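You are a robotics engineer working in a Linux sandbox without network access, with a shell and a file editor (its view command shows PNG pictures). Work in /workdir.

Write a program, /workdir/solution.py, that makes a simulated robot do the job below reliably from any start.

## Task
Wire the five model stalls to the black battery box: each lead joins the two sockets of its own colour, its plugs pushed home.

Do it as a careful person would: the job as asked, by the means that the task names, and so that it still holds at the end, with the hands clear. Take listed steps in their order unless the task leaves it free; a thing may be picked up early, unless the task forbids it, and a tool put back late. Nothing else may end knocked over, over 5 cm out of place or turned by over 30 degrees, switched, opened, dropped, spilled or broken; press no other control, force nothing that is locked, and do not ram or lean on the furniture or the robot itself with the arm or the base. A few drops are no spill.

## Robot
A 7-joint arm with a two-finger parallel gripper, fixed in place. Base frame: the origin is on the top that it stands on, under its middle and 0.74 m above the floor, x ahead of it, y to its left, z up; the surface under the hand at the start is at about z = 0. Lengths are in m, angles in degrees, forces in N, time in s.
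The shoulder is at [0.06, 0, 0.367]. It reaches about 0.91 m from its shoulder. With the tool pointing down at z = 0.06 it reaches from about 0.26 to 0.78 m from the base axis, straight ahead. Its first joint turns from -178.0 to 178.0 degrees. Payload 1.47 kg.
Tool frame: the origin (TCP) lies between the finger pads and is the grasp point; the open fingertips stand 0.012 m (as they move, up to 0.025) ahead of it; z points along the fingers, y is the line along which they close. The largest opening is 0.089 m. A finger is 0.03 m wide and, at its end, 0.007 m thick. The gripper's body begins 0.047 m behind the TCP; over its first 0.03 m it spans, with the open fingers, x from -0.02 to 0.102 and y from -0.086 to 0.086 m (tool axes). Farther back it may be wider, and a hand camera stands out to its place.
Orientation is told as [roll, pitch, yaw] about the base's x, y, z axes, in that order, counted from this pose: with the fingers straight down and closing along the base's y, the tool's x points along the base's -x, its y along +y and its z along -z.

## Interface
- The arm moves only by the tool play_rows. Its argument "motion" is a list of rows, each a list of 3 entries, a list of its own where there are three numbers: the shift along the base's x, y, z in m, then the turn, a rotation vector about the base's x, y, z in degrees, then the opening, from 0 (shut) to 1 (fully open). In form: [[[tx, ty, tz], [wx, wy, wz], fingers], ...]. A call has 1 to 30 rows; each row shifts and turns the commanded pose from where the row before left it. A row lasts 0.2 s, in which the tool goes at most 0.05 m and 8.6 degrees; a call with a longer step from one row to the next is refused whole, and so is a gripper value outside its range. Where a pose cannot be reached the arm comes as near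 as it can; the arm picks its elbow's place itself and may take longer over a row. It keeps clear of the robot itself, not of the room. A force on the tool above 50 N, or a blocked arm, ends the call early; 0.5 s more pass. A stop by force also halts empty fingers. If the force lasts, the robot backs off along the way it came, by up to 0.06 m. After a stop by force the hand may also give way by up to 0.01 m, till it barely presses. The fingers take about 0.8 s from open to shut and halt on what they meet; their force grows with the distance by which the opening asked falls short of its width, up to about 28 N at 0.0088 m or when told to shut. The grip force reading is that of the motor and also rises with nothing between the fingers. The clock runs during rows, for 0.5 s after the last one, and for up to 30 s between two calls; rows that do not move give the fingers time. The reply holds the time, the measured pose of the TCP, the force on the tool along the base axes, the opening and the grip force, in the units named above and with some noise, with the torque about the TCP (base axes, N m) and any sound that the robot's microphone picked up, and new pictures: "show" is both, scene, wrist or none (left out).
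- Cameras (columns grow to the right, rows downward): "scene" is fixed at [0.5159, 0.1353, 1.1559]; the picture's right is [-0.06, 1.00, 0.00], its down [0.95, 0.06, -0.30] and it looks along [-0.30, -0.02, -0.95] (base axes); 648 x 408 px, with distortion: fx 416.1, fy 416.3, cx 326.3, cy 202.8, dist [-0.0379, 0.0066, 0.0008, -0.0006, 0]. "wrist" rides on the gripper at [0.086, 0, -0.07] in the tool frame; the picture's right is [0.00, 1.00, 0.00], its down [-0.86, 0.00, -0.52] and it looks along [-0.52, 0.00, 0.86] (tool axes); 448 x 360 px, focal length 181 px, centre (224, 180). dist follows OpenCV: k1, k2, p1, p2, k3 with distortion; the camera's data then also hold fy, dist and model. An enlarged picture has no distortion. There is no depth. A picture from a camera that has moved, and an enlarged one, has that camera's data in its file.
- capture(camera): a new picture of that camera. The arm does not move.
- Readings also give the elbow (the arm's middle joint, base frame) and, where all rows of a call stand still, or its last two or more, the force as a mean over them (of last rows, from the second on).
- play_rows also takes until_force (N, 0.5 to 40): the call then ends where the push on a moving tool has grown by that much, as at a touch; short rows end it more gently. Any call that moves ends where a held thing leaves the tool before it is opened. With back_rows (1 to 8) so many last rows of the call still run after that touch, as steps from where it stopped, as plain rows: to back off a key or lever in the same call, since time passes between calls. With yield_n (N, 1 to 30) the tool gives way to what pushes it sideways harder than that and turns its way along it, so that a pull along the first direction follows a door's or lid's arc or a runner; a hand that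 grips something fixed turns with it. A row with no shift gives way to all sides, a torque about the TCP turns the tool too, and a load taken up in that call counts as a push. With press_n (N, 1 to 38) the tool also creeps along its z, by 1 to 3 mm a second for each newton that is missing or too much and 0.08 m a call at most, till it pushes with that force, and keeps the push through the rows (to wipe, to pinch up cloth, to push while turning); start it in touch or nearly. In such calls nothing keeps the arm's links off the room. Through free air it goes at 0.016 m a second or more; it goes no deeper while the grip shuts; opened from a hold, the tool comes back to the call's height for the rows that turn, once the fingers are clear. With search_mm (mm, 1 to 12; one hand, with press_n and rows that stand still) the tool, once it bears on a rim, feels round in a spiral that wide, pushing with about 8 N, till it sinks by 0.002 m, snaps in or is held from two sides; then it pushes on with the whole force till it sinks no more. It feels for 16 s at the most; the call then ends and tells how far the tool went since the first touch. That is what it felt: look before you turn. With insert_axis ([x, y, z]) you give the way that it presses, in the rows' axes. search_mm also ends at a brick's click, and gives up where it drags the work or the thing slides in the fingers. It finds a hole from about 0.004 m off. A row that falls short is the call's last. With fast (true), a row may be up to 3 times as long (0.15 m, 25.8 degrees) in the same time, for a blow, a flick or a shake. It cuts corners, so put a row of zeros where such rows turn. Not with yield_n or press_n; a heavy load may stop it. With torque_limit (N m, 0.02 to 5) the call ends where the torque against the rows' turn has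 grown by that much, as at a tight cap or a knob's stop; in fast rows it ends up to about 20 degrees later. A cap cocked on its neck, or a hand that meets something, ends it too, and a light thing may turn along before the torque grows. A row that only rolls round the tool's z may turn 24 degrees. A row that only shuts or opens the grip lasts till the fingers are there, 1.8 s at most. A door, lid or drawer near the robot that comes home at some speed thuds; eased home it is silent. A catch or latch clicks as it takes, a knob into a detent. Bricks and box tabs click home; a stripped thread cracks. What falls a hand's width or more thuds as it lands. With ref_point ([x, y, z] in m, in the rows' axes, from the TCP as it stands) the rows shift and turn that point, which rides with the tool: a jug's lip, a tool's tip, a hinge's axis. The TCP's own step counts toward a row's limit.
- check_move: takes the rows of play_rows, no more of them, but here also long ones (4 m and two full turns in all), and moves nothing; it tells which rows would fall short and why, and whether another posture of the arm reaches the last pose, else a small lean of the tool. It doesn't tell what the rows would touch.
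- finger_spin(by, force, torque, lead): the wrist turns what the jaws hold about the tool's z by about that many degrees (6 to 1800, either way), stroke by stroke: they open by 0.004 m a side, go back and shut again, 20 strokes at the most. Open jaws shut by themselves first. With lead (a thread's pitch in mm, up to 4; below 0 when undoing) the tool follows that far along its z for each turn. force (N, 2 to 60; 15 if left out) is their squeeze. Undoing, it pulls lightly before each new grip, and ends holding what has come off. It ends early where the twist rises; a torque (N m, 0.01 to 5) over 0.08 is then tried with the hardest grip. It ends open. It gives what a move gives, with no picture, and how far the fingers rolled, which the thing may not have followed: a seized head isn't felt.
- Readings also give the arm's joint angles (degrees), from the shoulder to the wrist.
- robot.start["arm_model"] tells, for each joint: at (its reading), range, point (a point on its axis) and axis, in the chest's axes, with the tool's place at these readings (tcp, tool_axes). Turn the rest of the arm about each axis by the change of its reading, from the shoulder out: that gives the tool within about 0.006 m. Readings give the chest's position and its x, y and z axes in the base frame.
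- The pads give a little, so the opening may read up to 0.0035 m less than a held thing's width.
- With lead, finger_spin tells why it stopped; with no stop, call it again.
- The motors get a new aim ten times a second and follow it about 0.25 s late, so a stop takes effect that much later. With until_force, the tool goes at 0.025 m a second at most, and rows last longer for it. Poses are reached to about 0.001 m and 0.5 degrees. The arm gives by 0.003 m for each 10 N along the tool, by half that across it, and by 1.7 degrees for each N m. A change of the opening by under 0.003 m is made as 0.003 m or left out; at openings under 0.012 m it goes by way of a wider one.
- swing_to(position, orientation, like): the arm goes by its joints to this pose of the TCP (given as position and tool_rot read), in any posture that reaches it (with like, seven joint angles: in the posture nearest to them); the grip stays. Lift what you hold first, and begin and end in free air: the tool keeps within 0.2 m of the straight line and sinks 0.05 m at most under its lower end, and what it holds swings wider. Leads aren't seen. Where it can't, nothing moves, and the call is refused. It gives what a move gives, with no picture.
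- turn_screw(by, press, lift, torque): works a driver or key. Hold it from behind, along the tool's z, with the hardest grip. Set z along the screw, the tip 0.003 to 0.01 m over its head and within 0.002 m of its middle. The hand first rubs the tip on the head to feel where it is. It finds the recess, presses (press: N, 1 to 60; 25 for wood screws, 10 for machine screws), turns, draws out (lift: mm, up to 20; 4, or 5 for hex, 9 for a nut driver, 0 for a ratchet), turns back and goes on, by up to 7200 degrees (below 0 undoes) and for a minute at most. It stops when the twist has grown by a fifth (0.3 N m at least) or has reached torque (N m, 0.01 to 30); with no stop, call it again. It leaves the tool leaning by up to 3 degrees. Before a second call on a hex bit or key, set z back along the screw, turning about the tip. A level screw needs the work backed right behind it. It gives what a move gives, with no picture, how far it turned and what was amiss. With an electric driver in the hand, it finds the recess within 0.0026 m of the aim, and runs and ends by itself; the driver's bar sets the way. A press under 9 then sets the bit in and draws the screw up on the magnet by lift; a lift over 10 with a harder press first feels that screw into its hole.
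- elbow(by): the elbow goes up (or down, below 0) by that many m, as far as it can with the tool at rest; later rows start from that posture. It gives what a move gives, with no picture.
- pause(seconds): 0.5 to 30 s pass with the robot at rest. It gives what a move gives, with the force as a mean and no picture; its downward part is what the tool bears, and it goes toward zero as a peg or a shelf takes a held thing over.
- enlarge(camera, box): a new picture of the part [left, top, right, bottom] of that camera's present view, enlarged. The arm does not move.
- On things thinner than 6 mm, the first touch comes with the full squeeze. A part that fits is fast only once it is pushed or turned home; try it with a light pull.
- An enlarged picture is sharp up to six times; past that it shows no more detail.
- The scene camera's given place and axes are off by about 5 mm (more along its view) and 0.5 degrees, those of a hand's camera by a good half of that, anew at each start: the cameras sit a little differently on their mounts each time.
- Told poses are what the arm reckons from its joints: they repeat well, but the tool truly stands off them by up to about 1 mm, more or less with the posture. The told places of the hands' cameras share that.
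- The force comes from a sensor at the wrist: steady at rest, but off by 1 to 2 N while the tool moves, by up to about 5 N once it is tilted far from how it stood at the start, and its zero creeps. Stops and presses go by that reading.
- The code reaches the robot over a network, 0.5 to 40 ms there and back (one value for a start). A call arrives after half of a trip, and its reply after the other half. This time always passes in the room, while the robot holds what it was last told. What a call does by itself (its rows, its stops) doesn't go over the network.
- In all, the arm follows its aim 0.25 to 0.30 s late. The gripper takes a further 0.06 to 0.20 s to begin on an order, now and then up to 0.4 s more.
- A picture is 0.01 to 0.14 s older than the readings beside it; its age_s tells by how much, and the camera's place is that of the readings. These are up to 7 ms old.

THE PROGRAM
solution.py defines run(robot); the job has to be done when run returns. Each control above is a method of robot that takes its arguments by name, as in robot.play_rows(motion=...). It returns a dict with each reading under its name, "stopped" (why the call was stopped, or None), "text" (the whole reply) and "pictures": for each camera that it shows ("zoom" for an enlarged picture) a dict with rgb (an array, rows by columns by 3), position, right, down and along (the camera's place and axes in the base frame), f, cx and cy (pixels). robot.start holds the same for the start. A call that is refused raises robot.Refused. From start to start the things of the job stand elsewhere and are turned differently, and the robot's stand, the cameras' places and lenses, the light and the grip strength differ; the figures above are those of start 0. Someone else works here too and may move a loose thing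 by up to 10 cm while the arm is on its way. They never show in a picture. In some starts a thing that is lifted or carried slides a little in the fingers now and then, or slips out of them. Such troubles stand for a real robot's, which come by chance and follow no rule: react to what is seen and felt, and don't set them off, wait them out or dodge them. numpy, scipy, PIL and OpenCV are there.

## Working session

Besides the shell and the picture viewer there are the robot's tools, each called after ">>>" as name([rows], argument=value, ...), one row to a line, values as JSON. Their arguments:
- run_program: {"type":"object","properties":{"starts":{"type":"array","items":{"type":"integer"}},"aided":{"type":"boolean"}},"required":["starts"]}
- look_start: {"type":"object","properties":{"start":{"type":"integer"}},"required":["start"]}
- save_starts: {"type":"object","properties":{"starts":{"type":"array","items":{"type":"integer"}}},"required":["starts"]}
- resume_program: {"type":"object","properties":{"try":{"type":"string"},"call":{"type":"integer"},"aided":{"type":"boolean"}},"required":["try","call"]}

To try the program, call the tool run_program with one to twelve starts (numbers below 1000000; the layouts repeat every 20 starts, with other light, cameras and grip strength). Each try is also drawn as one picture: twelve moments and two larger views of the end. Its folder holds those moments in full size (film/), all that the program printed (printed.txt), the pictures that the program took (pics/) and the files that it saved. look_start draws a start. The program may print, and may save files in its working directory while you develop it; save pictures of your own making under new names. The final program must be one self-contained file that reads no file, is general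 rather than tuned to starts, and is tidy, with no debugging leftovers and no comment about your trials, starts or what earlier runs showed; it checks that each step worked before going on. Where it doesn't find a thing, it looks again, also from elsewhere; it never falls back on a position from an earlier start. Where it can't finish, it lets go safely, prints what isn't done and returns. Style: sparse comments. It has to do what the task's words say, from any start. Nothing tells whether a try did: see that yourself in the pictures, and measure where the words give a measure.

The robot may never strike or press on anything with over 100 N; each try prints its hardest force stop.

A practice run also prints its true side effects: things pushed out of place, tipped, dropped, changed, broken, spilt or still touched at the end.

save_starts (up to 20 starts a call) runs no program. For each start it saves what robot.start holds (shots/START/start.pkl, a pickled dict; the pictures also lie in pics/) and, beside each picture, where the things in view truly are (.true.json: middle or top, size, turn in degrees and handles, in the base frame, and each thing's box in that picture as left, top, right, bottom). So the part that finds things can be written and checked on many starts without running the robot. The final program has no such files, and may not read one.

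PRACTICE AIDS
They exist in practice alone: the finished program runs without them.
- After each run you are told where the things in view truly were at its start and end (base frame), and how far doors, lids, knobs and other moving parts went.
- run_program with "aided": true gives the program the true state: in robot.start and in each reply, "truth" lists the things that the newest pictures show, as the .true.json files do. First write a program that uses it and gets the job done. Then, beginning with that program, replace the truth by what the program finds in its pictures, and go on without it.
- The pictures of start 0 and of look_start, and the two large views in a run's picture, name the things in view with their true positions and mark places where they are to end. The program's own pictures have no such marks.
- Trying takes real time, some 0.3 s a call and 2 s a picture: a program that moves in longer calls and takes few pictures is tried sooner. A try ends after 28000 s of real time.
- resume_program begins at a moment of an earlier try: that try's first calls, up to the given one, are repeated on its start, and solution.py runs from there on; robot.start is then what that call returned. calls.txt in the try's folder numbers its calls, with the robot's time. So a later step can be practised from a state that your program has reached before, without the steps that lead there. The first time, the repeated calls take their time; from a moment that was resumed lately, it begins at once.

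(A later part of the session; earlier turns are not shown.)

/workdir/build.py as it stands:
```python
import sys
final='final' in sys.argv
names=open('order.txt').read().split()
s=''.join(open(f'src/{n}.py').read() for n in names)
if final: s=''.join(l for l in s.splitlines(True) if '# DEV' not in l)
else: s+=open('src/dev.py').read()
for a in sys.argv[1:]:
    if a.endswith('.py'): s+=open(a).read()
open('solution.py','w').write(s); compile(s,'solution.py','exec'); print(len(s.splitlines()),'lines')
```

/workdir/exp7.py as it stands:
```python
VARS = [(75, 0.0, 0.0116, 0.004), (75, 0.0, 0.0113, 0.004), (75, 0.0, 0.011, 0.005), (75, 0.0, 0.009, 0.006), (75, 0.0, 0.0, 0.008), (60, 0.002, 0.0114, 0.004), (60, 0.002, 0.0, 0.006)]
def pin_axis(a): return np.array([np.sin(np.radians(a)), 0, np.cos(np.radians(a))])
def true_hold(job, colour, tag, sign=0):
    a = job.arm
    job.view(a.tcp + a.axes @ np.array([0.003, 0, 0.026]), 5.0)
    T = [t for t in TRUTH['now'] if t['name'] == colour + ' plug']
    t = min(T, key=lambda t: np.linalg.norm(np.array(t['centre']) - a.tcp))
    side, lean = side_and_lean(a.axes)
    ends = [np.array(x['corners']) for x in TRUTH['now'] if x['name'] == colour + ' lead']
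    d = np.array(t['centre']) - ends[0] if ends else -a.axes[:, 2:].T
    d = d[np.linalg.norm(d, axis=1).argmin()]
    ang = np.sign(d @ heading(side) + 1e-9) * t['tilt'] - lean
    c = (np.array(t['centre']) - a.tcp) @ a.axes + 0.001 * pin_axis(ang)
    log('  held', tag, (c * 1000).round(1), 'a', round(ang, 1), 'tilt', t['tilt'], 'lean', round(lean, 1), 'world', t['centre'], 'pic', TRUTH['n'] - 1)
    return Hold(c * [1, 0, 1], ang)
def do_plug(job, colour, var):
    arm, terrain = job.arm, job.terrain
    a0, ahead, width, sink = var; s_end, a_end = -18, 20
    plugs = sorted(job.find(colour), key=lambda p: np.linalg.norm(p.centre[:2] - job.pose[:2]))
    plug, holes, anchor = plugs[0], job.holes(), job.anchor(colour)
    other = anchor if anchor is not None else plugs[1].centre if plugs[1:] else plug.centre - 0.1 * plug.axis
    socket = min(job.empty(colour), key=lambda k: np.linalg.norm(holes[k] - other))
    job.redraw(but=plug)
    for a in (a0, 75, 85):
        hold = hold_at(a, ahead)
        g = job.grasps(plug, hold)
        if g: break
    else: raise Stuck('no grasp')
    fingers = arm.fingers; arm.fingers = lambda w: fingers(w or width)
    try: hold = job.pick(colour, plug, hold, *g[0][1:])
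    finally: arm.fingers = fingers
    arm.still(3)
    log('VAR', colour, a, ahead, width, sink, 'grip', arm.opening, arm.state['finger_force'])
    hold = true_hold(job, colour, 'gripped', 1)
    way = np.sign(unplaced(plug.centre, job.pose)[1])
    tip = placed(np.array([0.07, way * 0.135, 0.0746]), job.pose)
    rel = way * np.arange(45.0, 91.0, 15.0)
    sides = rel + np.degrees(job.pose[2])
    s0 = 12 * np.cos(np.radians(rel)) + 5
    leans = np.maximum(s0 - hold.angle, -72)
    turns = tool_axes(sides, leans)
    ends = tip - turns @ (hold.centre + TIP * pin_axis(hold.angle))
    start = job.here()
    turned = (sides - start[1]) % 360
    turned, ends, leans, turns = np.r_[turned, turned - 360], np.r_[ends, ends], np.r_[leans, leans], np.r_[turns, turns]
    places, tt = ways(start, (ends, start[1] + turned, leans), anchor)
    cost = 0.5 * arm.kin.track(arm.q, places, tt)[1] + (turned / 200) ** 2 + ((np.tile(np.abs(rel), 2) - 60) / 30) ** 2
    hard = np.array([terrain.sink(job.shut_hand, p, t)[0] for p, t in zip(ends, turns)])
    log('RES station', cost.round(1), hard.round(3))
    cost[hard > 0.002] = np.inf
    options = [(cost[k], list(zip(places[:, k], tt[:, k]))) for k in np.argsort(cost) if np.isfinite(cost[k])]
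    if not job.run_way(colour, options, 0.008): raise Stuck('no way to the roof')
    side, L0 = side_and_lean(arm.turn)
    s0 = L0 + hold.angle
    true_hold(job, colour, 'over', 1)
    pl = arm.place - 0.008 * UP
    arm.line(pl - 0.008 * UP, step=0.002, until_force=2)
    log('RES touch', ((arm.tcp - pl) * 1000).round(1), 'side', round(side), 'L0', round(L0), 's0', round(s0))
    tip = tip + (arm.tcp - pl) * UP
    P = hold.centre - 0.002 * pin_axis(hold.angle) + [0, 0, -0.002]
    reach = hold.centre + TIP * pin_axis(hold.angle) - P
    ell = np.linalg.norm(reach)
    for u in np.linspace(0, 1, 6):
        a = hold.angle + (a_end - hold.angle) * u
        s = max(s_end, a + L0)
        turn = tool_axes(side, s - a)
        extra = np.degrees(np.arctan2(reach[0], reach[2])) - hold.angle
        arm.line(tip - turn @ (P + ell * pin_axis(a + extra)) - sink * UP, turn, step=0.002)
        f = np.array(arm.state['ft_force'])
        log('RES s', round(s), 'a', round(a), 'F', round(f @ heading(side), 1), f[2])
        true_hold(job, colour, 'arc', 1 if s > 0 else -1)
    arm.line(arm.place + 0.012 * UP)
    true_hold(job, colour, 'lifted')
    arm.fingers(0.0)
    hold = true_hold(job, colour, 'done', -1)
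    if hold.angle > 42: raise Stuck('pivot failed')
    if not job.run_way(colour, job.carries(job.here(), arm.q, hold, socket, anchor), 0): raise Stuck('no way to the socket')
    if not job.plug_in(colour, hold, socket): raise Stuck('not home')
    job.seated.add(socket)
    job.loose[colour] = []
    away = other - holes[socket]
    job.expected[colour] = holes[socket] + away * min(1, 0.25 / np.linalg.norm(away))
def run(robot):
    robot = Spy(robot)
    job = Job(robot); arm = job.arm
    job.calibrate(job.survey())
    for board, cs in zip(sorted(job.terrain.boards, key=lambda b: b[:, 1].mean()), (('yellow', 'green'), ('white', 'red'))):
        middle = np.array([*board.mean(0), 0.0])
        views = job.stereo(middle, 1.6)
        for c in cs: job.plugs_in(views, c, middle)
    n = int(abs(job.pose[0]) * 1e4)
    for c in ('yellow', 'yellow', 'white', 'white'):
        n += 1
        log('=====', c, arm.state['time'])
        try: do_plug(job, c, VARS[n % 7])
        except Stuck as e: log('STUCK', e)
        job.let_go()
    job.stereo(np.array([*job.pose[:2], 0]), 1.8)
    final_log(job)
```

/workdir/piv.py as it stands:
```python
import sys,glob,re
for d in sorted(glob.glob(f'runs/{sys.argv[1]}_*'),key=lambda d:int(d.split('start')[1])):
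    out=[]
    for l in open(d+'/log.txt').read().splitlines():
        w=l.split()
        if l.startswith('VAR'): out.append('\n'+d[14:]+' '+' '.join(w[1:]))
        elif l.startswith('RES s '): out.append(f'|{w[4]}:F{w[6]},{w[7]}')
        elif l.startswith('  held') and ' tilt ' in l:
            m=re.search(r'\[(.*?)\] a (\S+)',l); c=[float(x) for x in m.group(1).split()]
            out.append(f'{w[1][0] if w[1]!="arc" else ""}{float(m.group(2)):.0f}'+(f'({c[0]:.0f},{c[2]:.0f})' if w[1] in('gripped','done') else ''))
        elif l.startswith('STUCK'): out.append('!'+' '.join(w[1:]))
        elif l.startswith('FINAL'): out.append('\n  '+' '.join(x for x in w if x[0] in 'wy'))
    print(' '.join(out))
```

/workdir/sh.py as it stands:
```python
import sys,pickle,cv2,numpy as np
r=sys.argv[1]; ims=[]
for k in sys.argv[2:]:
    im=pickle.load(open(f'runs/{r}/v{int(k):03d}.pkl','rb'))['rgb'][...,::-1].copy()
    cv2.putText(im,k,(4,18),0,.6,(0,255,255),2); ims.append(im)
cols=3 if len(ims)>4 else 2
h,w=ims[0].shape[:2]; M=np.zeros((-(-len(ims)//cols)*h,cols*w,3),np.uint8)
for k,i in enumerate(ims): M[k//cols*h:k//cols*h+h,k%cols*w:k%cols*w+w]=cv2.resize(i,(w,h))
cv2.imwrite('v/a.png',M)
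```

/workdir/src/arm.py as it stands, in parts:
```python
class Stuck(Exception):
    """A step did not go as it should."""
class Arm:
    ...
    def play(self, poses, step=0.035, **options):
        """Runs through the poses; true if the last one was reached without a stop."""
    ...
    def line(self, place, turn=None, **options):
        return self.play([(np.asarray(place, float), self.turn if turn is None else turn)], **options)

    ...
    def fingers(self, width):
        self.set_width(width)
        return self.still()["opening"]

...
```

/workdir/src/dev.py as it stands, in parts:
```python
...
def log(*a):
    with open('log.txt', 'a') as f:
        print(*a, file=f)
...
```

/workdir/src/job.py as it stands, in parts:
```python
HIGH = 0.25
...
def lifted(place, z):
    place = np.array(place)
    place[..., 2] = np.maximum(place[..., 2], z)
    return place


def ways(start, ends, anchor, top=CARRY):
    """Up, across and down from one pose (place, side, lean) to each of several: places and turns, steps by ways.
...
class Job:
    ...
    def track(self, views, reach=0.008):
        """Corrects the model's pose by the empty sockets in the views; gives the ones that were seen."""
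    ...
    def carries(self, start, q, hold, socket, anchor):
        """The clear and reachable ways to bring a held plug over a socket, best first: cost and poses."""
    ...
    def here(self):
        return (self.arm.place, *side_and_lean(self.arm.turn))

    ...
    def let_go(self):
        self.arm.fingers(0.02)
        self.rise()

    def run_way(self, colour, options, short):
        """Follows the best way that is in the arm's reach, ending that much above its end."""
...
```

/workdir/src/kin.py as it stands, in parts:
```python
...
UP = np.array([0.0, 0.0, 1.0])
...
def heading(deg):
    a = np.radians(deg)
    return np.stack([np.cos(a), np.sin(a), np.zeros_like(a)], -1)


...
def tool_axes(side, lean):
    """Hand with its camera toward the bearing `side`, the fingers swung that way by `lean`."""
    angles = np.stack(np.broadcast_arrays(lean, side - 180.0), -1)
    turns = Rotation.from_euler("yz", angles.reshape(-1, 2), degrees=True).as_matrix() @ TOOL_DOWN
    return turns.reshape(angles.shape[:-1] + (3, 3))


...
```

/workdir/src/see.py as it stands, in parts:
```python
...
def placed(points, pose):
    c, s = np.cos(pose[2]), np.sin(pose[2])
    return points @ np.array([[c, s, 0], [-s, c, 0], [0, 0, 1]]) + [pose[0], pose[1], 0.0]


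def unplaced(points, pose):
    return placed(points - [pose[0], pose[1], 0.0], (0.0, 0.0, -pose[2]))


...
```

View /workdir/v/a.png

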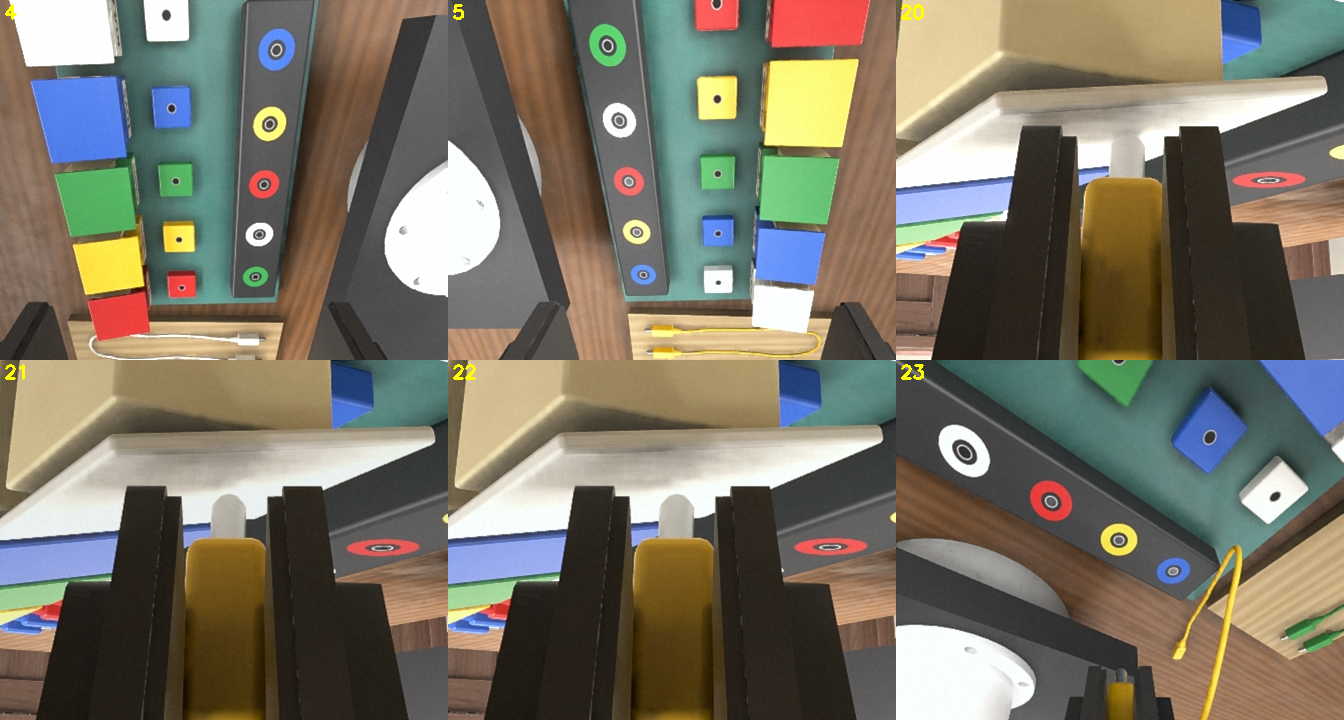

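```bash
cd /workdir; python3 - <<'E'
s=open('exp7.py').read()
s=s.replace(s[s.index('VARS ='):s.index('def pin_axis')],"VARS = [(75, 0.0, 0.0112, -30), (90, 0.0, 0.0112, -35), (75, 0.004, 0.0111, -35), (82, 0.0, 0.0113, -35), (90, -0.003, 0.0111, -35), (60, 0.002, 0.0112, -25), (82, 0.003, 0.0112, -35)]\n")
s=s.replace("a0, ahead, width, sink = var; s_end, a_end = -18, 20","a0, ahead, width, L0 = var; sink = L0; s_end, a_end = -5, 20")
s=s.replace("for a in (a0, 75, 85):","for a in (a0, 75, 90):")
i=s.index("    way = np.sign(unplaced(plug.centre"); j=s.index("    true_hold(job, colour, 'lifted')")
s=s[:i]+'''    way = np.sign(unplaced(plug.centre, job.pose)[1])
    edge = placed(np.array([0.0435, way * 0.112, 0.069]), job.pose)
    side = np.degrees(job.pose[2]); out = heading(side)
    def pose(P, arm0, a, L, S):
        turn = tool_axes(side, L)
        extra = np.degrees(np.arctan2(arm0[0], arm0[2])) - hold.angle
        return S - turn @ (P + np.linalg.norm(arm0) * pin_axis(a + extra)), turn
    def pivot():
        P = np.array([0.5 * hold.centre[0] - 0.004, 0, 0.02])
        return P, hold.centre + 0.0205 * pin_axis(hold.angle) - P
    first = pose(*pivot(), hold.angle, L0, edge - 0.008 * out - 0.007 * UP)
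    start = job.here()
    turned = (side - start[1]) % 360 - np.array([0, 360])
    places, tt = ways(start, (np.array([first[0]] * 2), start[1] + turned, L0), anchor)
    cost = 0.5 * arm.kin.track(arm.q, places, tt)[1] + (turned / 200) ** 2
    log('RES station', cost.round(1))
    options = [(cost[k], list(zip(places[:, k], tt[:, k]))) for k in np.argsort(cost) if np.isfinite(cost[k])]
    if not job.run_way(colour, options, 0.03): raise Stuck('no way to the roof')
    hold = true_hold(job, colour, 'over', 1)
    P, arm0 = pivot()
    arm.line(*pose(P, arm0, hold.angle, L0, edge - 0.008 * out - 0.007 * UP), step=0.01)
    for u in np.linspace(0, 1, 5):
        a = hold.angle + (a_end - hold.angle) * u
        L = L0 + (s_end - a_end - L0) * u
        arm.line(*pose(P, arm0, a, L, edge - 0.0025 * out - (0.007 - 0.004 * u) * UP), step=0.002)
        f = np.array(arm.state['ft_force'])
        log('RES s', round(a + L), 'a', round(a), 'F', round(f @ heading(side), 1), f[2])
        true_hold(job, colour, 'arc')
    arm.play([(arm.place - 0.004 * out, arm.turn), (arm.place - 0.004 * out + 0.025 * UP, arm.turn)], step=0.005)
'''+s[j:]
open('exp8.py','w').write(s)
E
python3 build.py exp8.py
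```

```text
1360 lines
```

>>> run_program(starts=[0,3,4,7], aided=true)

```text
start 0: the program ran to its end; ended at 221 s after 170 calls; force stops 0; side effects: none; picture: runs/018_start0/film.png
truly, at the start (base frame, m): red lead middle [0.331, 0.265, 0.016]; red plug middle [0.209, 0.286, 0.02], turned -90.0 degrees; red plug middle [0.209, 0.244, 0.02], turned -90.0 degrees; yellow lead middle [0.334, -0.32, 0.016]; yellow plug middle [0.217, -0.283, 0.02], turned -98.0 degrees; yellow plug middle [0.211, -0.324, 0.02], turned -98.0 degrees; green lead middle [0.323, -0.403, 0.016]; green plug middle [0.205, -0.366, 0.02], turned -98.0 degrees; green plug middle [0.2, -0.408, 0.02], turned -98.0 degrees; blue lead middle [0.331, 0.345, 0.016]; blue plug middle [0.209, 0.366, 0.02], turned -90.0 degrees; blue plug middle [0.209, 0.324, 0.02], turned -90.0 degrees; white lead middle [0.331, 0.185, 0.016]; white plug middle [0.209, 0.206, 0.02], turned -90.0 degrees; white plug middle [0.209, 0.164, 0.02], turned -90.0 degrees; wide lead board middle [0.305, 0.265, 0.007], turned -90.0 degrees
truly, at the end (base frame, m): red lead middle [0.331, 0.265, 0.016]; red plug middle [0.209, 0.286, 0.02], turned -90.0 degrees; red plug middle [0.209, 0.244, 0.02], turned -90.0 degrees; yellow lead middle [0.201, -0.111, 0.03]; yellow plug middle [0.099, -0.133, 0.011], turned 4.0 degrees; yellow plug middle [0.219, -0.271, 0.02], turned -8.0 degrees; green lead middle [0.323, -0.403, 0.016]; green plug middle [0.205, -0.366, 0.02], turned -98.0 degrees; green plug middle [0.2, -0.408, 0.02], turned -98.0 degrees; blue lead middle [0.331, 0.345, 0.016]; blue plug middle [0.209, 0.366, 0.02], turned -90.0 degrees; blue plug middle [0.209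, 0.324, 0.02], turned -90.0 degrees; white lead middle [0.321, 0.041, 0.065]; white plug middle [0.376, 0.208, 0.023], turned -177.0 degrees; white plug middle [0.204, 0.001, 0.057], turned 140.0 degrees; model stall street middle [0.275, -0.05, 0.04], turned -90.0 degrees

start 3: the program ran to its end; ended at 189 s after 153 calls; force stops 0; side effects: stall street is still touched; picture: runs/018_start3/film.png
truly, at the start (base frame, m): red lead middle [0.32, 0.316, 0.016]; red plug middle [0.198, 0.337, 0.02], turned -90.0 degrees; red plug middle [0.198, 0.296, 0.02], turned -90.0 degrees; yellow lead middle [0.342, -0.245, 0.016]; yellow plug middle [0.221, -0.219, 0.02], turned -92.0 degrees; yellow plug middle [0.22, -0.261, 0.02], turned -92.0 degrees; green lead middle [0.339, -0.329, 0.016]; green plug middle [0.218, -0.303, 0.02], turned -92.0 degrees; green plug middle [0.217, -0.345, 0.02], turned -92.0 degrees; blue lead middle [0.32, 0.396, 0.016]; blue plug middle [0.199, 0.417, 0.02], turned -90.0 degrees; blue plug middle [0.199, 0.376, 0.02], turned -90.0 degrees; white lead middle [0.319, 0.236, 0.016]; white plug middle [0.198, 0.257, 0.02], turned -90.0 degrees; white plug middle [0.198, 0.216, 0.02], turned -90.0 degrees; wide lead board middle [0.294, 0.316, 0.007], turned -90.0 degrees
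truly, at the end (base frame, m): red lead middle [0.32, 0.316, 0.016]; red plug middle [0.198, 0.337, 0.02], turned -90.0 degrees; red plug middle [0.198, 0.296, 0.02], turned -90.0 degrees; yellow lead middle [0.306, -0.073, 0.131]; yellow plug middle [0.192, -0.065, 0.139], turned 27.0 degrees; yellow plug middle [0.312, -0.207, 0.03], turned 5.0 degrees; green lead middle [0.34, -0.329, 0.016]; green plug middle [0.219, -0.303, 0.02], turned -92.0 degrees; green plug middle [0.218, -0.345, 0.02], turned -92.0 degrees; blue lead middle [0.32, 0.396, 0.016]; blue plug middle [0.199, 0.417, 0.02], turned -90.0 degrees; blue plug middle [0.199, 0.376, 0.02], turned -90.0 degrees; white lead middle [0.311, 0.149, 0.03]; white plug middle [0.22, 0.238, 0.02], turned -116.0 degrees; white plug middle [0.297, 0.163, 0.012], turned 161.0 degrees; model stall street middle [0.256, -0.029, 0.089], turned -103.0 degrees

start 4: the program ran to its end; ended at 206 s after 167 calls; force stops 1, the hardest at 52 N; side effects: none; picture: runs/018_start4/film.png
truly, at the start (base frame, m): red lead middle [0.323, 0.366, 0.016]; red plug middle [0.2, 0.382, 0.02], turned -87.0 degrees; red plug middle [0.202, 0.34, 0.02], turned -87.0 degrees; yellow lead middle [0.284, -0.191, 0.016]; yellow plug middle [0.161, -0.186, 0.02], turned -82.0 degrees; yellow plug middle [0.166, -0.228, 0.02], turned -82.0 degrees; green lead middle [0.295, -0.275, 0.016]; green plug middle [0.172, -0.27, 0.02], turned -82.0 degrees; green plug middle [0.177, -0.311, 0.02], turned -82.0 degrees; blue lead middle [0.319, 0.446, 0.016]; blue plug middle [0.196, 0.462, 0.02], turned -87.0 degrees; blue plug middle [0.198, 0.42, 0.02], turned -87.0 degrees; white lead middle [0.326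, 0.286, 0.016]; white plug middle [0.204, 0.302, 0.02], turned -87.0 degrees; white plug middle [0.206, 0.26, 0.02], turned -87.0 degrees; model stall street middle [0.332, 0.048, 0.04], turned -89.0 degrees
truly, at the end (base frame, m): red lead middle [0.323, 0.366, 0.016]; red plug middle [0.2, 0.382, 0.02], turned -87.0 degrees; red plug middle [0.202, 0.34, 0.02], turned -87.0 degrees; yellow lead middle [0.195, -0.037, 0.038]; yellow plug middle [0.264, -0.004, 0.056], turned 90.0 degrees; yellow plug middle [0.196, -0.189, 0.02], turned -3.0 degrees; green lead middle [0.295, -0.275, 0.016]; green plug middle [0.172, -0.27, 0.02], turned -82.0 degrees; green plug middle [0.177, -0.311, 0.02], turned -82.0 degrees; blue lead middle [0.319, 0.446, 0.016]; blue plug middle [0.196, 0.462, 0.02], turned -87.0 degrees; blue plug middle [0.198, 0.42, 0.02], turned -87.0 degrees; white lead middle [0.251, 0.134, 0.054]; white plug middle [0.352, 0.231, 0.012], turned 102.0 degrees; white plug middle [0.263, 0.101, 0.059], turned 95.0 degrees; model stall street middle [0.334, 0.049, 0.04], turned -90.0 degrees

start 7: the program ran to its end; ended at 183 s after 163 calls; force stops 0; side effects: none; picture: runs/018_start7/film.png
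truly, at the start (base frame, m): red lead middle [0.316, 0.407, 0.016]; red plug middle [0.193, 0.417, 0.02], turned -85.0 degrees; red plug middle [0.197, 0.376, 0.02], turned -85.0 degrees; yellow lead middle [0.323, -0.152, 0.016]; yellow plug middle [0.203, -0.123, 0.02], turned -94.0 degrees; yellow plug middle [0.2, -0.164, 0.02], turned -94.0 degrees; green lead middle [0.317, -0.236, 0.016]; green plug middle [0.198, -0.206, 0.02], turned -94.0 degrees; green plug middle [0.195, -0.248, 0.02], turned -94.0 degrees; blue lead middle [0.31, 0.486, 0.016]; blue plug middle [0.186, 0.497, 0.02], turned -85.0 degrees; blue plug middle [0.19, 0.455, 0.02], turned -85.0 degrees; white lead middle [0.323, 0.327, 0.016]; white plug middle [0.2, 0.338, 0.02], turned -85.0 degrees; white plug middle [0.203, 0.296, 0.02], turned -85.0 degrees; model stall street middle [0.265, 0.087, 0.04], turned -90.0 degrees
truly, at the end (base frame, m): red lead middle [0.316, 0.407, 0.016]; red plug middle [0.193, 0.417, 0.02], turned -85.0 degrees; red plug middle [0.197, 0.376, 0.02], turned -85.0 degrees; yellow lead middle [0.29, 0.014, 0.075]; yellow plug middle [0.195, 0.035, 0.057], turned 99.0 degrees; yellow plug middle [0.335, -0.141, 0.031], turned -38.0 degrees; green lead middle [0.317, -0.236, 0.016]; green plug middle [0.198, -0.206, 0.02], turned -94.0 degrees; green plug middle [0.195, -0.248, 0.02], turned -94.0 degrees; blue lead middle [0.31, 0.486, 0.016]; blue plug middle [0.186, 0.497, 0.02], turned -85.0 degrees; blue plug middle [0.19, 0.455, 0.02], turned -85.0 degrees; white lead middle [0.314, 0.223, 0.018]; white plug middle [0.209, 0.319, 0.02], turned -118.0 degrees; white plug middle [0.24, 0.214, 0.024], turned 167.0 degrees; model stall street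 middle [0.265, 0.087, 0.04], turned -90.0 degrees
```

```bash
cd /workdir; python3 piv.py 018
```

```text
0 yellow 90 -0.003 0.0111 -35 grip 0.012 1.4 g90(4,20) o90 |90:F0.4,-1.1 90 |73:F-0.7,-1.3 81 |55:F-0.2,-1.3 60 |38:F-0.9,-1.1 42 |20:F-0.2,-1.0 22 l28 d28(0,25) !not home !no grasp 
0 white 82 0.003 0.0112 -35 grip 0.012 3.0 g82(-1,22) o82 |82:F0.3,-1.2 -12 |67:F-1.8,-1.4 -13 |51:F-0.5,-1.6 -4 |36:F-0.3,-1.8 50 |20:F-0.5,-0.9 37 l37 d37(-6,27) 
0 white 75 0.0 0.0112 -30 grip 0.012 2.0 g74(1,24) o32 |32:F0.4,-1.2 -54 |29:F0.1,-1.1 -55 |26:F-0.0,-1.1 -56 |23:F0.2,-1.0 -58 |20:F0.2,-1.0 -59 l-59 d-59(25,160) !the white plug slipped out of the fingers 
  white3:1 white5:OUT yellow1:OUT yellow8:OUT

3 yellow 90 -0.003 0.0111 -35 grip 0.0118 3.5 g90(6,20) o90 |90:F0.3,0.6 90 |73:F-2.6,-0.1 85 |55:F-1.5,-0.2 -8 |38:F-0.6,-0.3 3 |20:F-0.6,0.4 39 l39 d39(-1,29) 
3 yellow 60 0.002 0.0112 -25 grip 0.0115 0.0 g53(-16,29) o-24 |-24:F0.6,0.1 -25 |-13:F0.0,0.5 -3 |-2:F0.1,-0.1 -3 |9:F-0.1,0.4 -3 |20:F0.3,0.3 -3 l-3 d-3(-60,98) !the yellow plug slipped out of the fingers 
3 white 82 0.003 0.0112 -35 grip 0.0118 1.4 g82(-0,22) o82 |82:F-2.6,1.8 -12 |67:F0.4,-0.3 -17 |51:F-1.7,0.7 -22 |36:F-2.8,1.0 -27 |20:F-2.9,1.4 -32 l82 d82(-1,22) !pivot failed !no grasp 
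  white3:OUT white5:OUT yellow1:OUT yellow8:OUT

4 yellow 75 0.0 0.0112 -30 grip 0.012 2.3 g75(1,24) o75 |75:F0.5,-0.1 75 |62:F0.9,-0.5 66 |48:F-0.1,-1.0 54 |34:F0.7,-0.3 42 |20:F-0.7,1.2 29 l29 d29(-5,31) !no grasp 
4 white 75 0.004 0.0111 -35 grip 0.012 2.5 g75(-1,24) o75 |75:F1.3,-0.2 75 |61:F0.7,-1.4 67 |48:F0.3,-0.8 53 |34:F-0.1,-0.4 41 |20:F-0.4,0.8 29 l29 d29(-6,29) 
4 white 82 0.0 0.0113 -35 grip 0.012 1.2 g82(2,22) o107 |107:F1.3,-0.4 107 |85:F1.1,-0.7 102 |64:F1.1,-0.4 100 |42:F1.1,-0.5 98 |20:F0.9,-0.8 95 l95 d95(17,120) !pivot failed 
  white3:3 white5:OUT yellow1:-0 yellow8:OUT

7 yellow 60 0.002 0.0112 -25 grip 0.012 1.9 g60(-3,26) o60 |60:F-0.9,0.6 -10 |50:F-1.6,-0.1 58 |40:F-1.3,0.1 46 |30:F-1.3,0.6 37 |20:F-1.1,0.3 28 l28 d28(-7,29) 
7 yellow 82 0.003 0.0112 -35 grip 0.012 2.1 g86(-1,23) o37 |37:F-0.6,0.4 83 |33:F-0.5,0.6 81 |29:F-0.7,0.4 78 |24:F-0.3,0.6 76 |20:F-0.2,0.2 73 l73 d73(-8,163) !pivot failed 
7 white 75 0.0 0.0112 -30 grip 0.012 2.3 g75(3,25) o-16 |-16:F-10.3,12.7 -44 |-7:F-0.3,0.9 -48 |2:F-0.1,0.2 -52 |11:F-0.2,0.1 106 |20:F0.2,0.1 106 l106 d106(-4,27) !pivot failed !no grasp 
  white3:OUT white5:OUT yellow1:1 yellow8:OUT
```

```bash
cd /workdir; for s in 0 3 4 7; do echo "-- $s"; grep -A14 "^VAR" runs/018_start$s/log.txt | grep -v "^grasp\|# pic" | awk '/^VAR/{n++} (n==3&&S!=3&&S!=7)||(n==2&&(S==3||S==7))' S=$s | head -7 | cut -c1-200; done; ls runs/018_start3/film | head -20
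```

```text
-- 0
VAR white 75 0.0 0.0112 -30 grip 0.012 2.0
  held gripped [ 1.1 -0.5 24.2] a 74.0 tilt 89 lean 15.0 world [0.303, 0.173, 0.02] pic 49
RES station [inf 1.3]
  # 143 play_  188.3 [0.3054, 0.0794, 0.1894] [  2  -9  18 150   1  61  -6] 0.0112 [0.0, -0.6, -1.0] thud 
  # 144 play_  190.8 [0.3052, 0.0613, 0.1282] [ -3   7  13 147   4  56   7] 0.0112 [0.2, -0.2, -1.3]  
  held over [-51.6  59.8 113.4] a 32.1 tilt 2 lean -30.1 world [0.204, 0.001, 0.057] pic 50
  # 146 play_  193.6 [0.4092, 0.0612, 0.1541] [ -3  18  11 124   1  67   8] 0.0112 [0.5, 0.0, -1.0]  
-- 3
VAR yellow 60 0.002 0.0112 -25 grip 0.0115 0.0
  held gripped [-15.8  -2.3  29.4] a 52.8 tilt 55 lean 2.2 world [0.306, -0.203, 0.029] pic 30
RES station [0.7 inf]
  # 87 play_  115.4 [0.3325, -0.1172, 0.1302] [-47  10  29 143 -16  54  -7] 0.0115 [0.3, 0.2, 0.1]  
  held over [ 17.8  88.2 103.3] a -24.5 tilt 50 lean -25.5 world [0.307, -0.206, 0.03] pic 31
  # 89 play_  117.2 [0.358, -0.1174, 0.1765] [-46   6  30 137 -12  63 -10] 0.0115 [0.1, 0.2, 0.0]  
  # 90 play_  118.3 [0.3627, -0.1168, 0.1759] [-46   7  30 136 -12  63  -9] 0.0115 [0.6, 0.7, 0.1]  
-- 4
VAR white 82 0.0 0.0113 -35 grip 0.012 1.2
  held gripped [ 2.  -0.2 22.5] a 82.0 tilt 90 lean 8.0 world [0.215, 0.287, 0.02] pic 49
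RES station [inf 0.8]
  # 143 play_  183.6 [0.338, 0.1813, 0.1904] [ 45   9 -14 130   6  69   3] 0.0128 [1.3, 0.0, -0.7]  
  # 144 play_  185.9 [0.3624, 0.1609, 0.1259] [ 40  24 -20 124  20  69   5] 0.0128 [1.6, -0.1, -0.4]  
  held over [-0.7 -0.3 27.6] a 107.1 tilt 72 lean -35.1 world [0.345, 0.161, 0.104] pic 50
  # 146 play_  187.3 [0.3625, 0.1604, 0.0903] [ 39  29 -18 124  22  64   3] 0.0128 [0.9, -0.1, -0.6]  
-- 7
VAR yellow 82 0.003 0.0112 -35 grip 0.012 2.1
  held gripped [-1.2 -0.1 22.8] a 85.5 tilt 84 lean -1.5 world [0.331, -0.131, 0.021] pic 30
RES station [1.6 inf]
  # 99 play_  118.5 [0.2972, -0.0255, 0.1225] [-26  11  22 145  -7  60   2] 0.0113 [-0.1, 0.5, 0.8] thud 
  held over [-45.5 -60.8 113.5] a 37.3 tilt 2 lean -35.3 world [0.195, 0.036, 0.057] pic 31
  # 101 play_  121.3 [0.4011, -0.0258, 0.1492] [-26  23  24 122 -10  73   6] 0.0113 [-0.9, 0.4, 0.5]  
  # 102 play_  122.4 [0.4063, -0.0255, 0.149] [-26  24  24 121 -10  73   6] 0.0113 [-0.6, 0.4, 0.4]  
00_0s.png
01_16s.png
02_38s.png
03_52s.png
04_68s.png
05_79s.png
06_101s.png
07_115s.png
08_131s.png
09_146s.png
10_173s.png
11_189s.png
```

View /workdir/runs/018_start3/film.png

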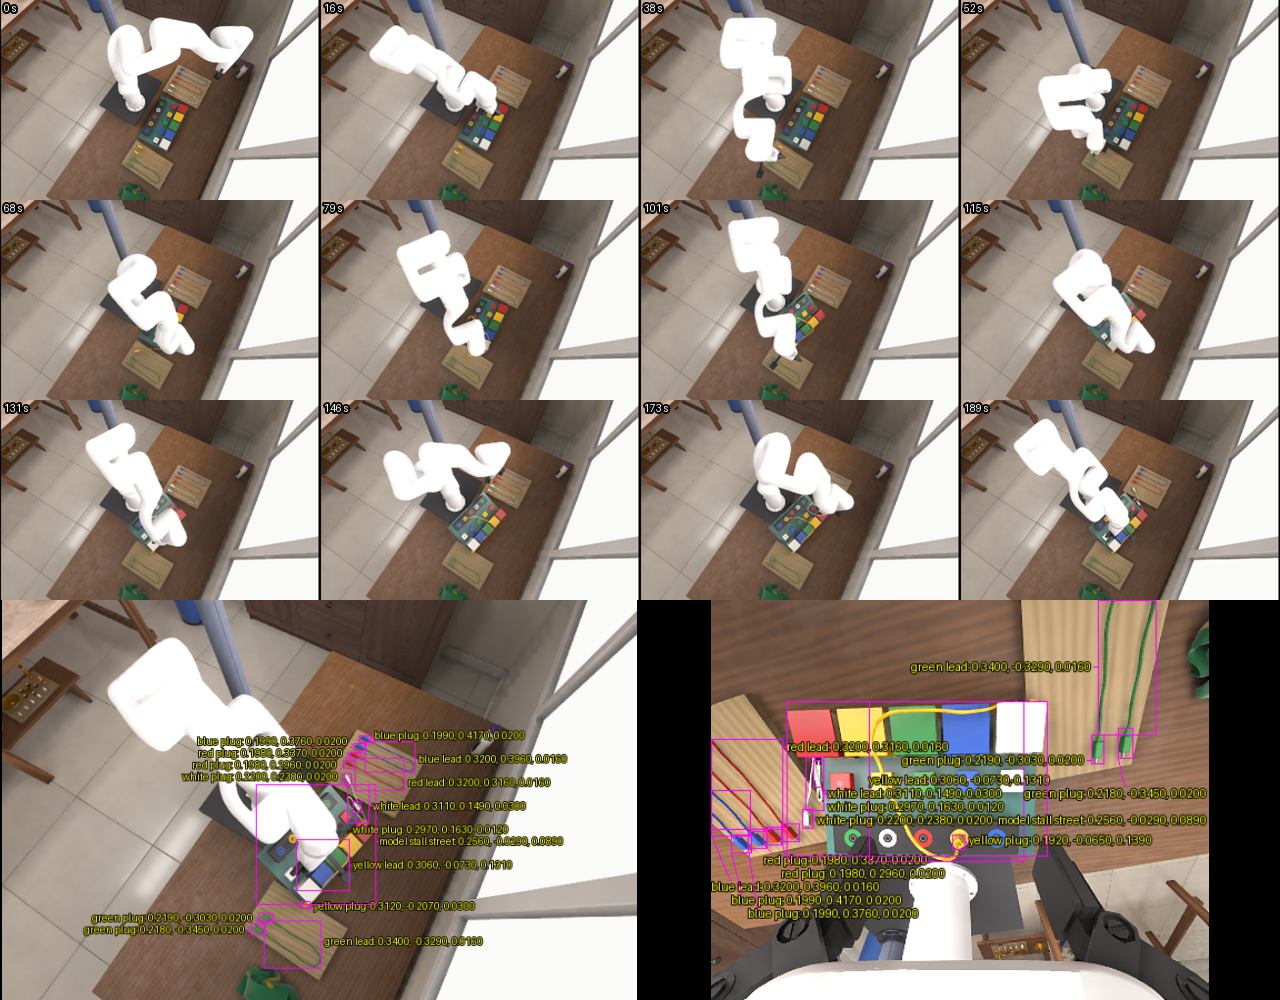

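```bash
cd /workdir; tail -12 runs/018_start3/log.txt | cut -c1-160; python3 - <<'E'
import cv2
im=cv2.imread('runs/018_start3/film/11_189s.png'); print(im.shape)
h,w=im.shape[:2]
cv2.imwrite('v/a.png',cv2.resize(im[int(h*.1):int(h*.85),int(w*.2):int(w*.85)],None,fx=2,fy=2,interpolation=cv2.INTER_CUBIC))
E
```

```text
plugs white [(array([0.221, 0.239, 0.023]), 145, 1, 0.92, 'err[1.4 0.3 2.9]mm 8deg'), (array([0.298, 0.165, 0.014]), -13, -12, 0.77, 'err[0.4 1.2 2.3]mm 78deg')
grasp 75 -13 3 0.0069 0.281
grasp 75 -13 3 0.0069 0.281
grasp 90 -13 -12 0.03 1.812
STUCK no grasp
  # 148 play_  183.5 [0.2776, 0.2038, 0.27] [ 45 -31  -2 155  -1  56  -1] 0.0204 [-0.1, 0.0, -0.3]  
  # 149 swing  185.9 [0.3101, -0.0143, 0.2699] [  1 -43  -4 162  -3  61  15] 0.0204 [0.1, 0.5, -0.4]  
  # 150 play_  187.2 [0.3304, 0.0628, 0.2699] [  8 -36   5 158   3  58  26] 0.0888 [-0.3, 0.1, -0.7]  
  # pic 53
  # 152 play_  188.8 [0.289, -0.0921, 0.2699] [ -8 -45 -14 163 -11  62   3] 0.0888 [0.3, 0.3, -0.3]  
  # pic 54
FINAL white3:OUT white5:OUT red2:OUT red9:OUT yellow1:OUT yellow8:OUT green4:OUT green7:OUT blue0:OUT blue6:OUT cpu 10
(400, 640, 3)
```

View /workdir/v/a.png

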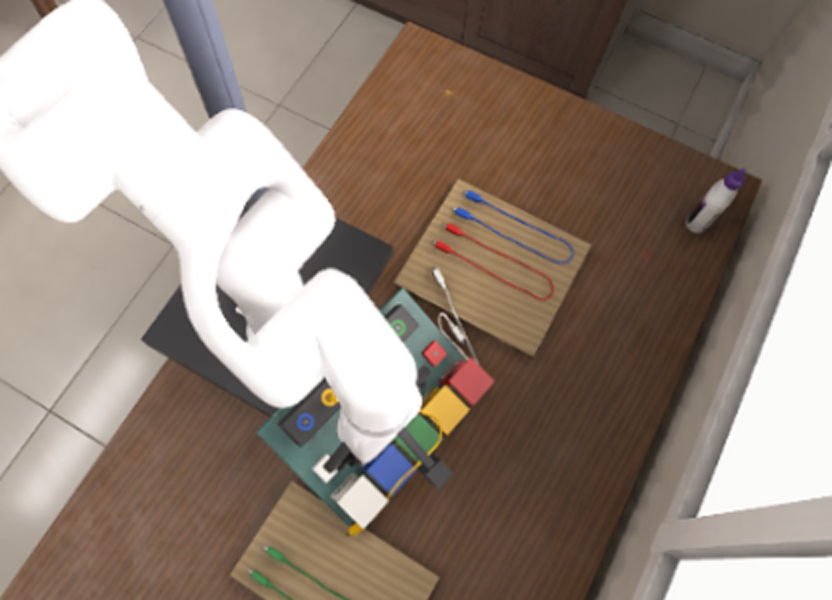

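```bash
cd /workdir; cat tr.py; python3 tr.py 018_start3 'model stall street' | tail -8; grep -n "" runs/018_start3/log.txt | tail -36 | head -24 | cut -c1-170
```

```text
import sys,pickle,glob,numpy as np
r,name=sys.argv[1],sys.argv[2]
last=None
for f in sorted(glob.glob(f'runs/{r}/v*.pkl')):
    t=pickle.load(open(f,'rb')).get('truth') or []
    cur=[(np.round(x['centre'],4).tolist(),x.get('tilt'),x.get('yaw')) for x in t if x['name']==name]
    if cur and cur!=last: print(f[-7:-4],cur); last=cur
031 [([0.246, -0.029, 0.091], 29, -103.0)]
036 [([0.247, -0.029, 0.091], 29, -103.0)]
043 [([0.248, -0.029, 0.09], 28, -101.0)]
045 [([0.249, -0.029, 0.09], 28, -102.0)]
046 [([0.25, -0.029, 0.09], 28, -102.0)]
047 [([0.253, -0.029, 0.09], 27, -103.0)]
048 [([0.255, -0.029, 0.089], 27, -103.0)]
054 [([0.256, -0.029, 0.089], 27, -103.0)]
202:  held arc [-1.6  0.3 22.6] a -22.1 tilt 52 lean -29.9 world [0.308, 0.106, 0.084] pic 46
203:  # 133 play_  169.6 [0.3256, 0.107, 0.1058] [ 15  13   2 143   9  51   8] 0.0118 [-2.8, 0.1, 1.0]  
204:RES s 8 a 36 F -2.8 1.0
205:  # pic 47
206:  held arc [-2.  -0.4 22.9] a -27.3 tilt 55 lean -27.7 world [0.314, 0.107, 0.087] pic 47
207:  # 135 play_  170.8 [0.3301, 0.1067, 0.1072] [ 16  12   2 144   8  49   9] 0.0118 [-2.9, 0.4, 1.4]  
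208:RES s -5 a 20 F -2.9 1.4
209:  # pic 48
210:  held arc [-2.4  0.4 23. ] a -31.8 tilt 57 lean -25.2 world [0.319, 0.106, 0.088] pic 48
211:  # 137 play_  172.6 [0.3267, 0.1065, 0.1319] [ 16   7   2 145   8  53  10] 0.0118 [-0.2, 0.7, -0.3]  
212:  # pic 49
213:  held lifted [-0.7  0.2 21.8] a 82.1 tilt 57 lean -25.1 world [0.316, 0.106, 0.113] pic 49
214:  # 139 play_  173.8 [0.3267, 0.1066, 0.1317] [ 16   7   2 145   8  53  10] 0.0118 [-0.1, 0.5, 0.1]  
215:  # pic 50
216:  held done [-0.8  0.3 21.6] a 82.1 tilt 57 lean -25.1 world [0.316, 0.106, 0.113] pic 50
217:STUCK pivot failed
218:  # 141 play_  174.7 [0.3267, 0.1065, 0.1316] [ 16   7   2 145   8  53  10] 0.02 [0.4, 0.5, 0.3]  
219:  # 142 play_  176.2 [0.3262, 0.1065, 0.2509] [ 15  -9   2 139   7  75  12] 0.02 [0.0, 0.3, -0.1]  
220:===== white 176.2
221:  # 143 swing  177.7 [0.2215, 0.2604, 0.2698] [ 52 -29   6 153   3  55  11] 0.02 [0.1, 0.2, -0.3]  
222:  # 144 play_  178.9 [0.1643, 0.3176, 0.2697] [ 57 -23  14 149   7  54  21] 0.0888 [0.0, 0.2, 0.1]  
223:  # pic 51
224:  # 146 play_  180.5 [0.2777, 0.2037, 0.2704] [ 45 -31  -2 155  -1  56  -1] 0.0888 [0.2, 0.7, 0.1]  
225:  # pic 52
```

```bash
cd /workdir; python3 tr.py 018_start3 'model stall street' | head -8; awk '/^VAR/{n++} n==1||n==2' runs/018_start3/log.txt | grep -v "^grasp\|RES s \|held arc" | sed -n '22,56p' | cut -c1-170; python3 sh.py 018_start3 21 23 24 25 26 27
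```

```text
000 [([0.277, -0.006, 0.04], 0, -88.0)]
031 [([0.246, -0.029, 0.091], 29, -103.0)]
036 [([0.247, -0.029, 0.091], 29, -103.0)]
043 [([0.248, -0.029, 0.09], 28, -101.0)]
045 [([0.249, -0.029, 0.09], 28, -102.0)]
046 [([0.25, -0.029, 0.09], 28, -102.0)]
047 [([0.253, -0.029, 0.09], 27, -103.0)]
048 [([0.255, -0.029, 0.089], 27, -103.0)]
  held lifted [-1.2 -0.2 29.4] a 39.0 tilt 14 lean -25.0 world [0.313, -0.118, 0.111] pic 20
  # 56 play_  75.4 [0.3271, -0.118, 0.1362] [-19   6   0 144 -10  53 -12] 0.0118 [0.2, -0.2, 0.3]  
  # pic 21
  held done [-0.6 -0.2 29.2] a 39.0 tilt 14 lean -25.0 world [0.314, -0.118, 0.111] pic 21
carries 1 [(-45, -46, 0.2, 0.0), (-50, -51, 0.2, 0.0)]
  # 59 play_  79.3 [0.2202, -0.0748, 0.1901] [-26  -9  -8 154   6  74   8] 0.0118 [0.7, 0.2, -0.3]  
  # pic 22
track [0, 1, 2, 3, 4, 7, 8] 7 [ 0.5455 -0.1924 -1.898 ]
  # pic 23
  held high [-0.9 -0.4 29.2] 39 world [ 0.207 -0.061  0.168] pic 23
  # 62 play_  80.3 [0.2203, -0.0751, 0.1365] [-26   2  -8 155   8  62   5] 0.0118 [0.6, 0.6, 0.0]  
  # pic 24
track [0, 1, 2, 3, 4, 6, 7] 7 [-0.3714  0.6553  1.0658]
  # 64 play_  81.7 [0.22, -0.0746, 0.0941] [-25  11  -7 154  11  54   3] 0.0118 [0.6, 0.4, -0.4]  
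  # pic 25
  held prepush [-0.7 -0.4 29. ] 39 world [ 0.207 -0.061  0.072] pic 25
  # 66 play_ {'until_force': 6} 84.0 [0.2213, -0.0742, 0.0826] [-25  14  -7 154  12  52   2] 0.0118 [2.8, 1.3, -0.4]  stopped in row 7: the force on the tool changed by a
contact [-0.5 -0.5 -4.7] 
  # 67 play_ {'until_force': 16} 87.0 [0.2217, -0.0744, 0.0771] [-26  15  -7 154  13  51   1] 0.0118 [3.1, 0.9, 0.4] snap stopped in row 12: the force on the tool changed
push 16 [ -0.1  -0.7 -10.2] snap
  # 68 play_ {'until_force': 18} 88.9 [0.2216, -0.0744, 0.0771] [-26  15  -7 154  13  51   1] 0.0118 [3.6, 0.8, 0.8]  stopped in row 7: the force on the tool changed by a
push 18 [ -0.2  -0.7 -10.2] snap
  # pic 26
  held pushed [-0.8  0.4 29.2] 40 world [ 0.208 -0.061  0.055] pic 26
  # 70 play_  90.1 [0.2205, -0.074, 0.077] [-25  15  -7 154  12  51   2] 0.02 [1.0, 0.3, -0.1]  
  # 71 play_  91.6 [0.2175, -0.0725, 0.2467] [-25 -18  -8 151   5  85  10] 0.02 [0.5, 1.3, -11.4]  
===== yellow 91.6
  # 72 swing  93.9 [0.2295, -0.2949, 0.2704] [-63 -21   2 148   1  53  14] 0.02 [0.1, 0.0, 0.3]  
  # 73 play_  95.8 [0.3058, -0.2743, 0.2699] [-58 -16   9 143   3  53  24] 0.0888 [-0.3, 0.3, -0.3]  
  # pic 27
  # 75 play_  98.2 [0.1526, -0.3159, 0.2701] [-68 -24  -5 150  -3  54   3] 0.0888 [0.2, -0.2, -0.3]  
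  # pic 28
plugs yellow [(array([ 0.298, -0.216,  0.031]), -99, -27, 0.94, 'err[-0.7 -1.3  3.4]mm 12deg')]
  # 77 swing  101.0 [0.2978, -0.2185, 0.2497] [-61 -25  20 154   9  49  50] 0.0888 [0.0, 0.0, 0.2]  
  # 78 play_  102.4 [0.2975, -0.2187, 0.1171] [-66   1  23 160  -6  18  62] 0.0255 [-0.2, 0.2, 0.3]  
```

View /workdir/v/a.png

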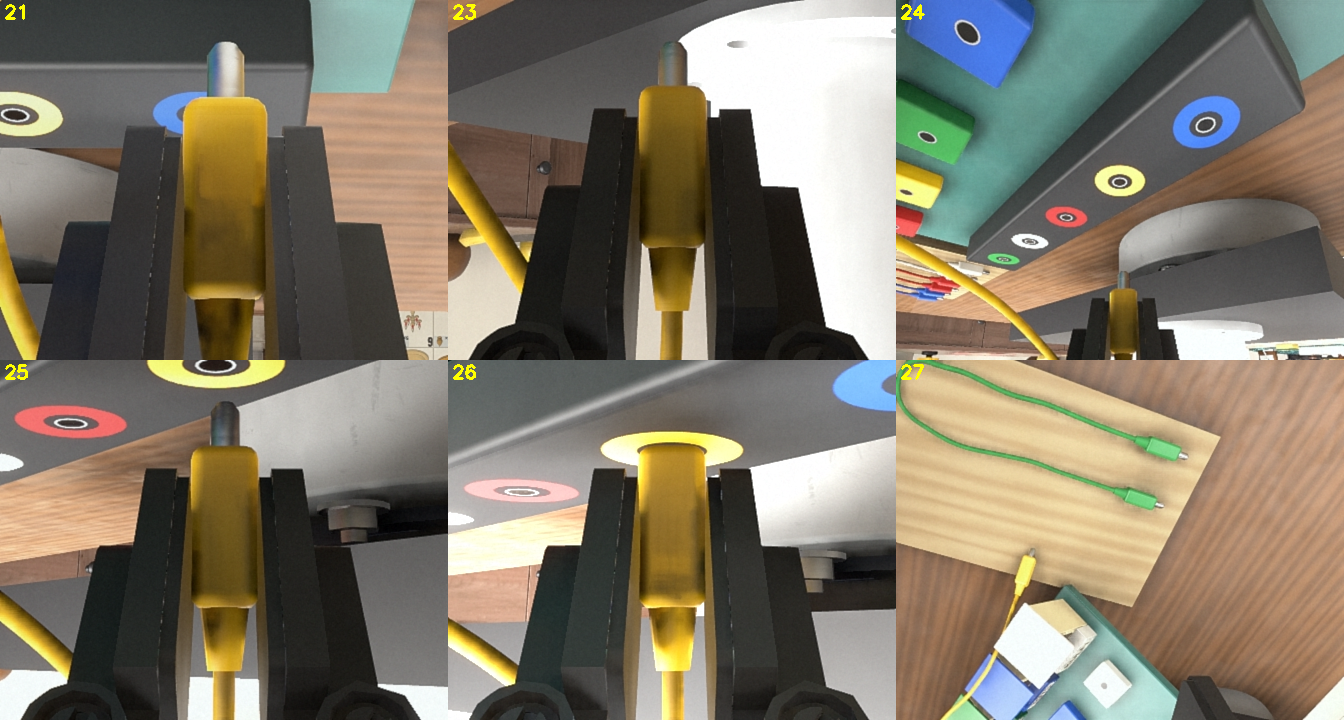

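```bash
cd /workdir
python3 - <<'E'
s=open('exp8.py').read()
s=s.replace(s[s.index('VARS ='):s.index('def pin_axis')],"VARS = [(90, -0.021, 0.0, -40), (90, -0.023, 0.0, -40), (90, -0.019, 0.0, -40), (90, -0.022, 0.0, -45), (90, -0.02, 0.0, -35), (95, -0.021, 0.0, -45), (85, -0.02, 0.0, -40)]\n")
i=s.index("    ends = [np.array(x['corners'])"); j=s.index("    c = (np.array(t['centre']) - a.tcp)")
s=s[:i]+"    ang = min([t['tilt'] - lean, -t['tilt'] - lean], key=lambda x: abs(x - sign))\n"+s[j:]
s=s.replace("'gripped', 1)","'gripped', hold.angle)").replace("'over', 1)","'over', hold.angle)").replace("true_hold(job, colour, 'arc')","now = true_hold(job, colour, 'arc', a + 8).angle").replace("true_hold(job, colour, 'lifted')\n    arm.fingers(0.0)\n    ","").replace("'done', -1)","'done', now)")
s=s.replace("for a in (a0, 75, 90):","for a in (a0,):")
s=s.replace("P = np.array([0.5 * hold.centre[0] - 0.004, 0, 0.02])","P = hold.centre - (0.013 - 0.5 * (0.015 - hold.centre[0] + 0.013)) * pin_axis(hold.angle)")
s=s.replace("s_end, a_end = -5, 20","s_end, a_end = -8, 15")
s=s.replace("        job.let_go()\n","""        arm.fingers(0.02)
        ok = arm.line(arm.place - 0.07 * arm.turn[:, 2], until_force=3) and arm.line(lifted(arm.place, HIGH), until_force=3)
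        if not ok: log('STUCK hooked', arm.tcp); robot.capture(camera='scene'); break
""")
s=s.replace("    hold = true_hold(job, colour, 'over'","    robot.enlarge(camera='scene', box=[130, 120, 500, 340])\n    hold = true_hold(job, colour, 'over'")
open('exp9.py','w').write(s)
E
python3 build.py exp9.py
```

```text
1358 lines
```

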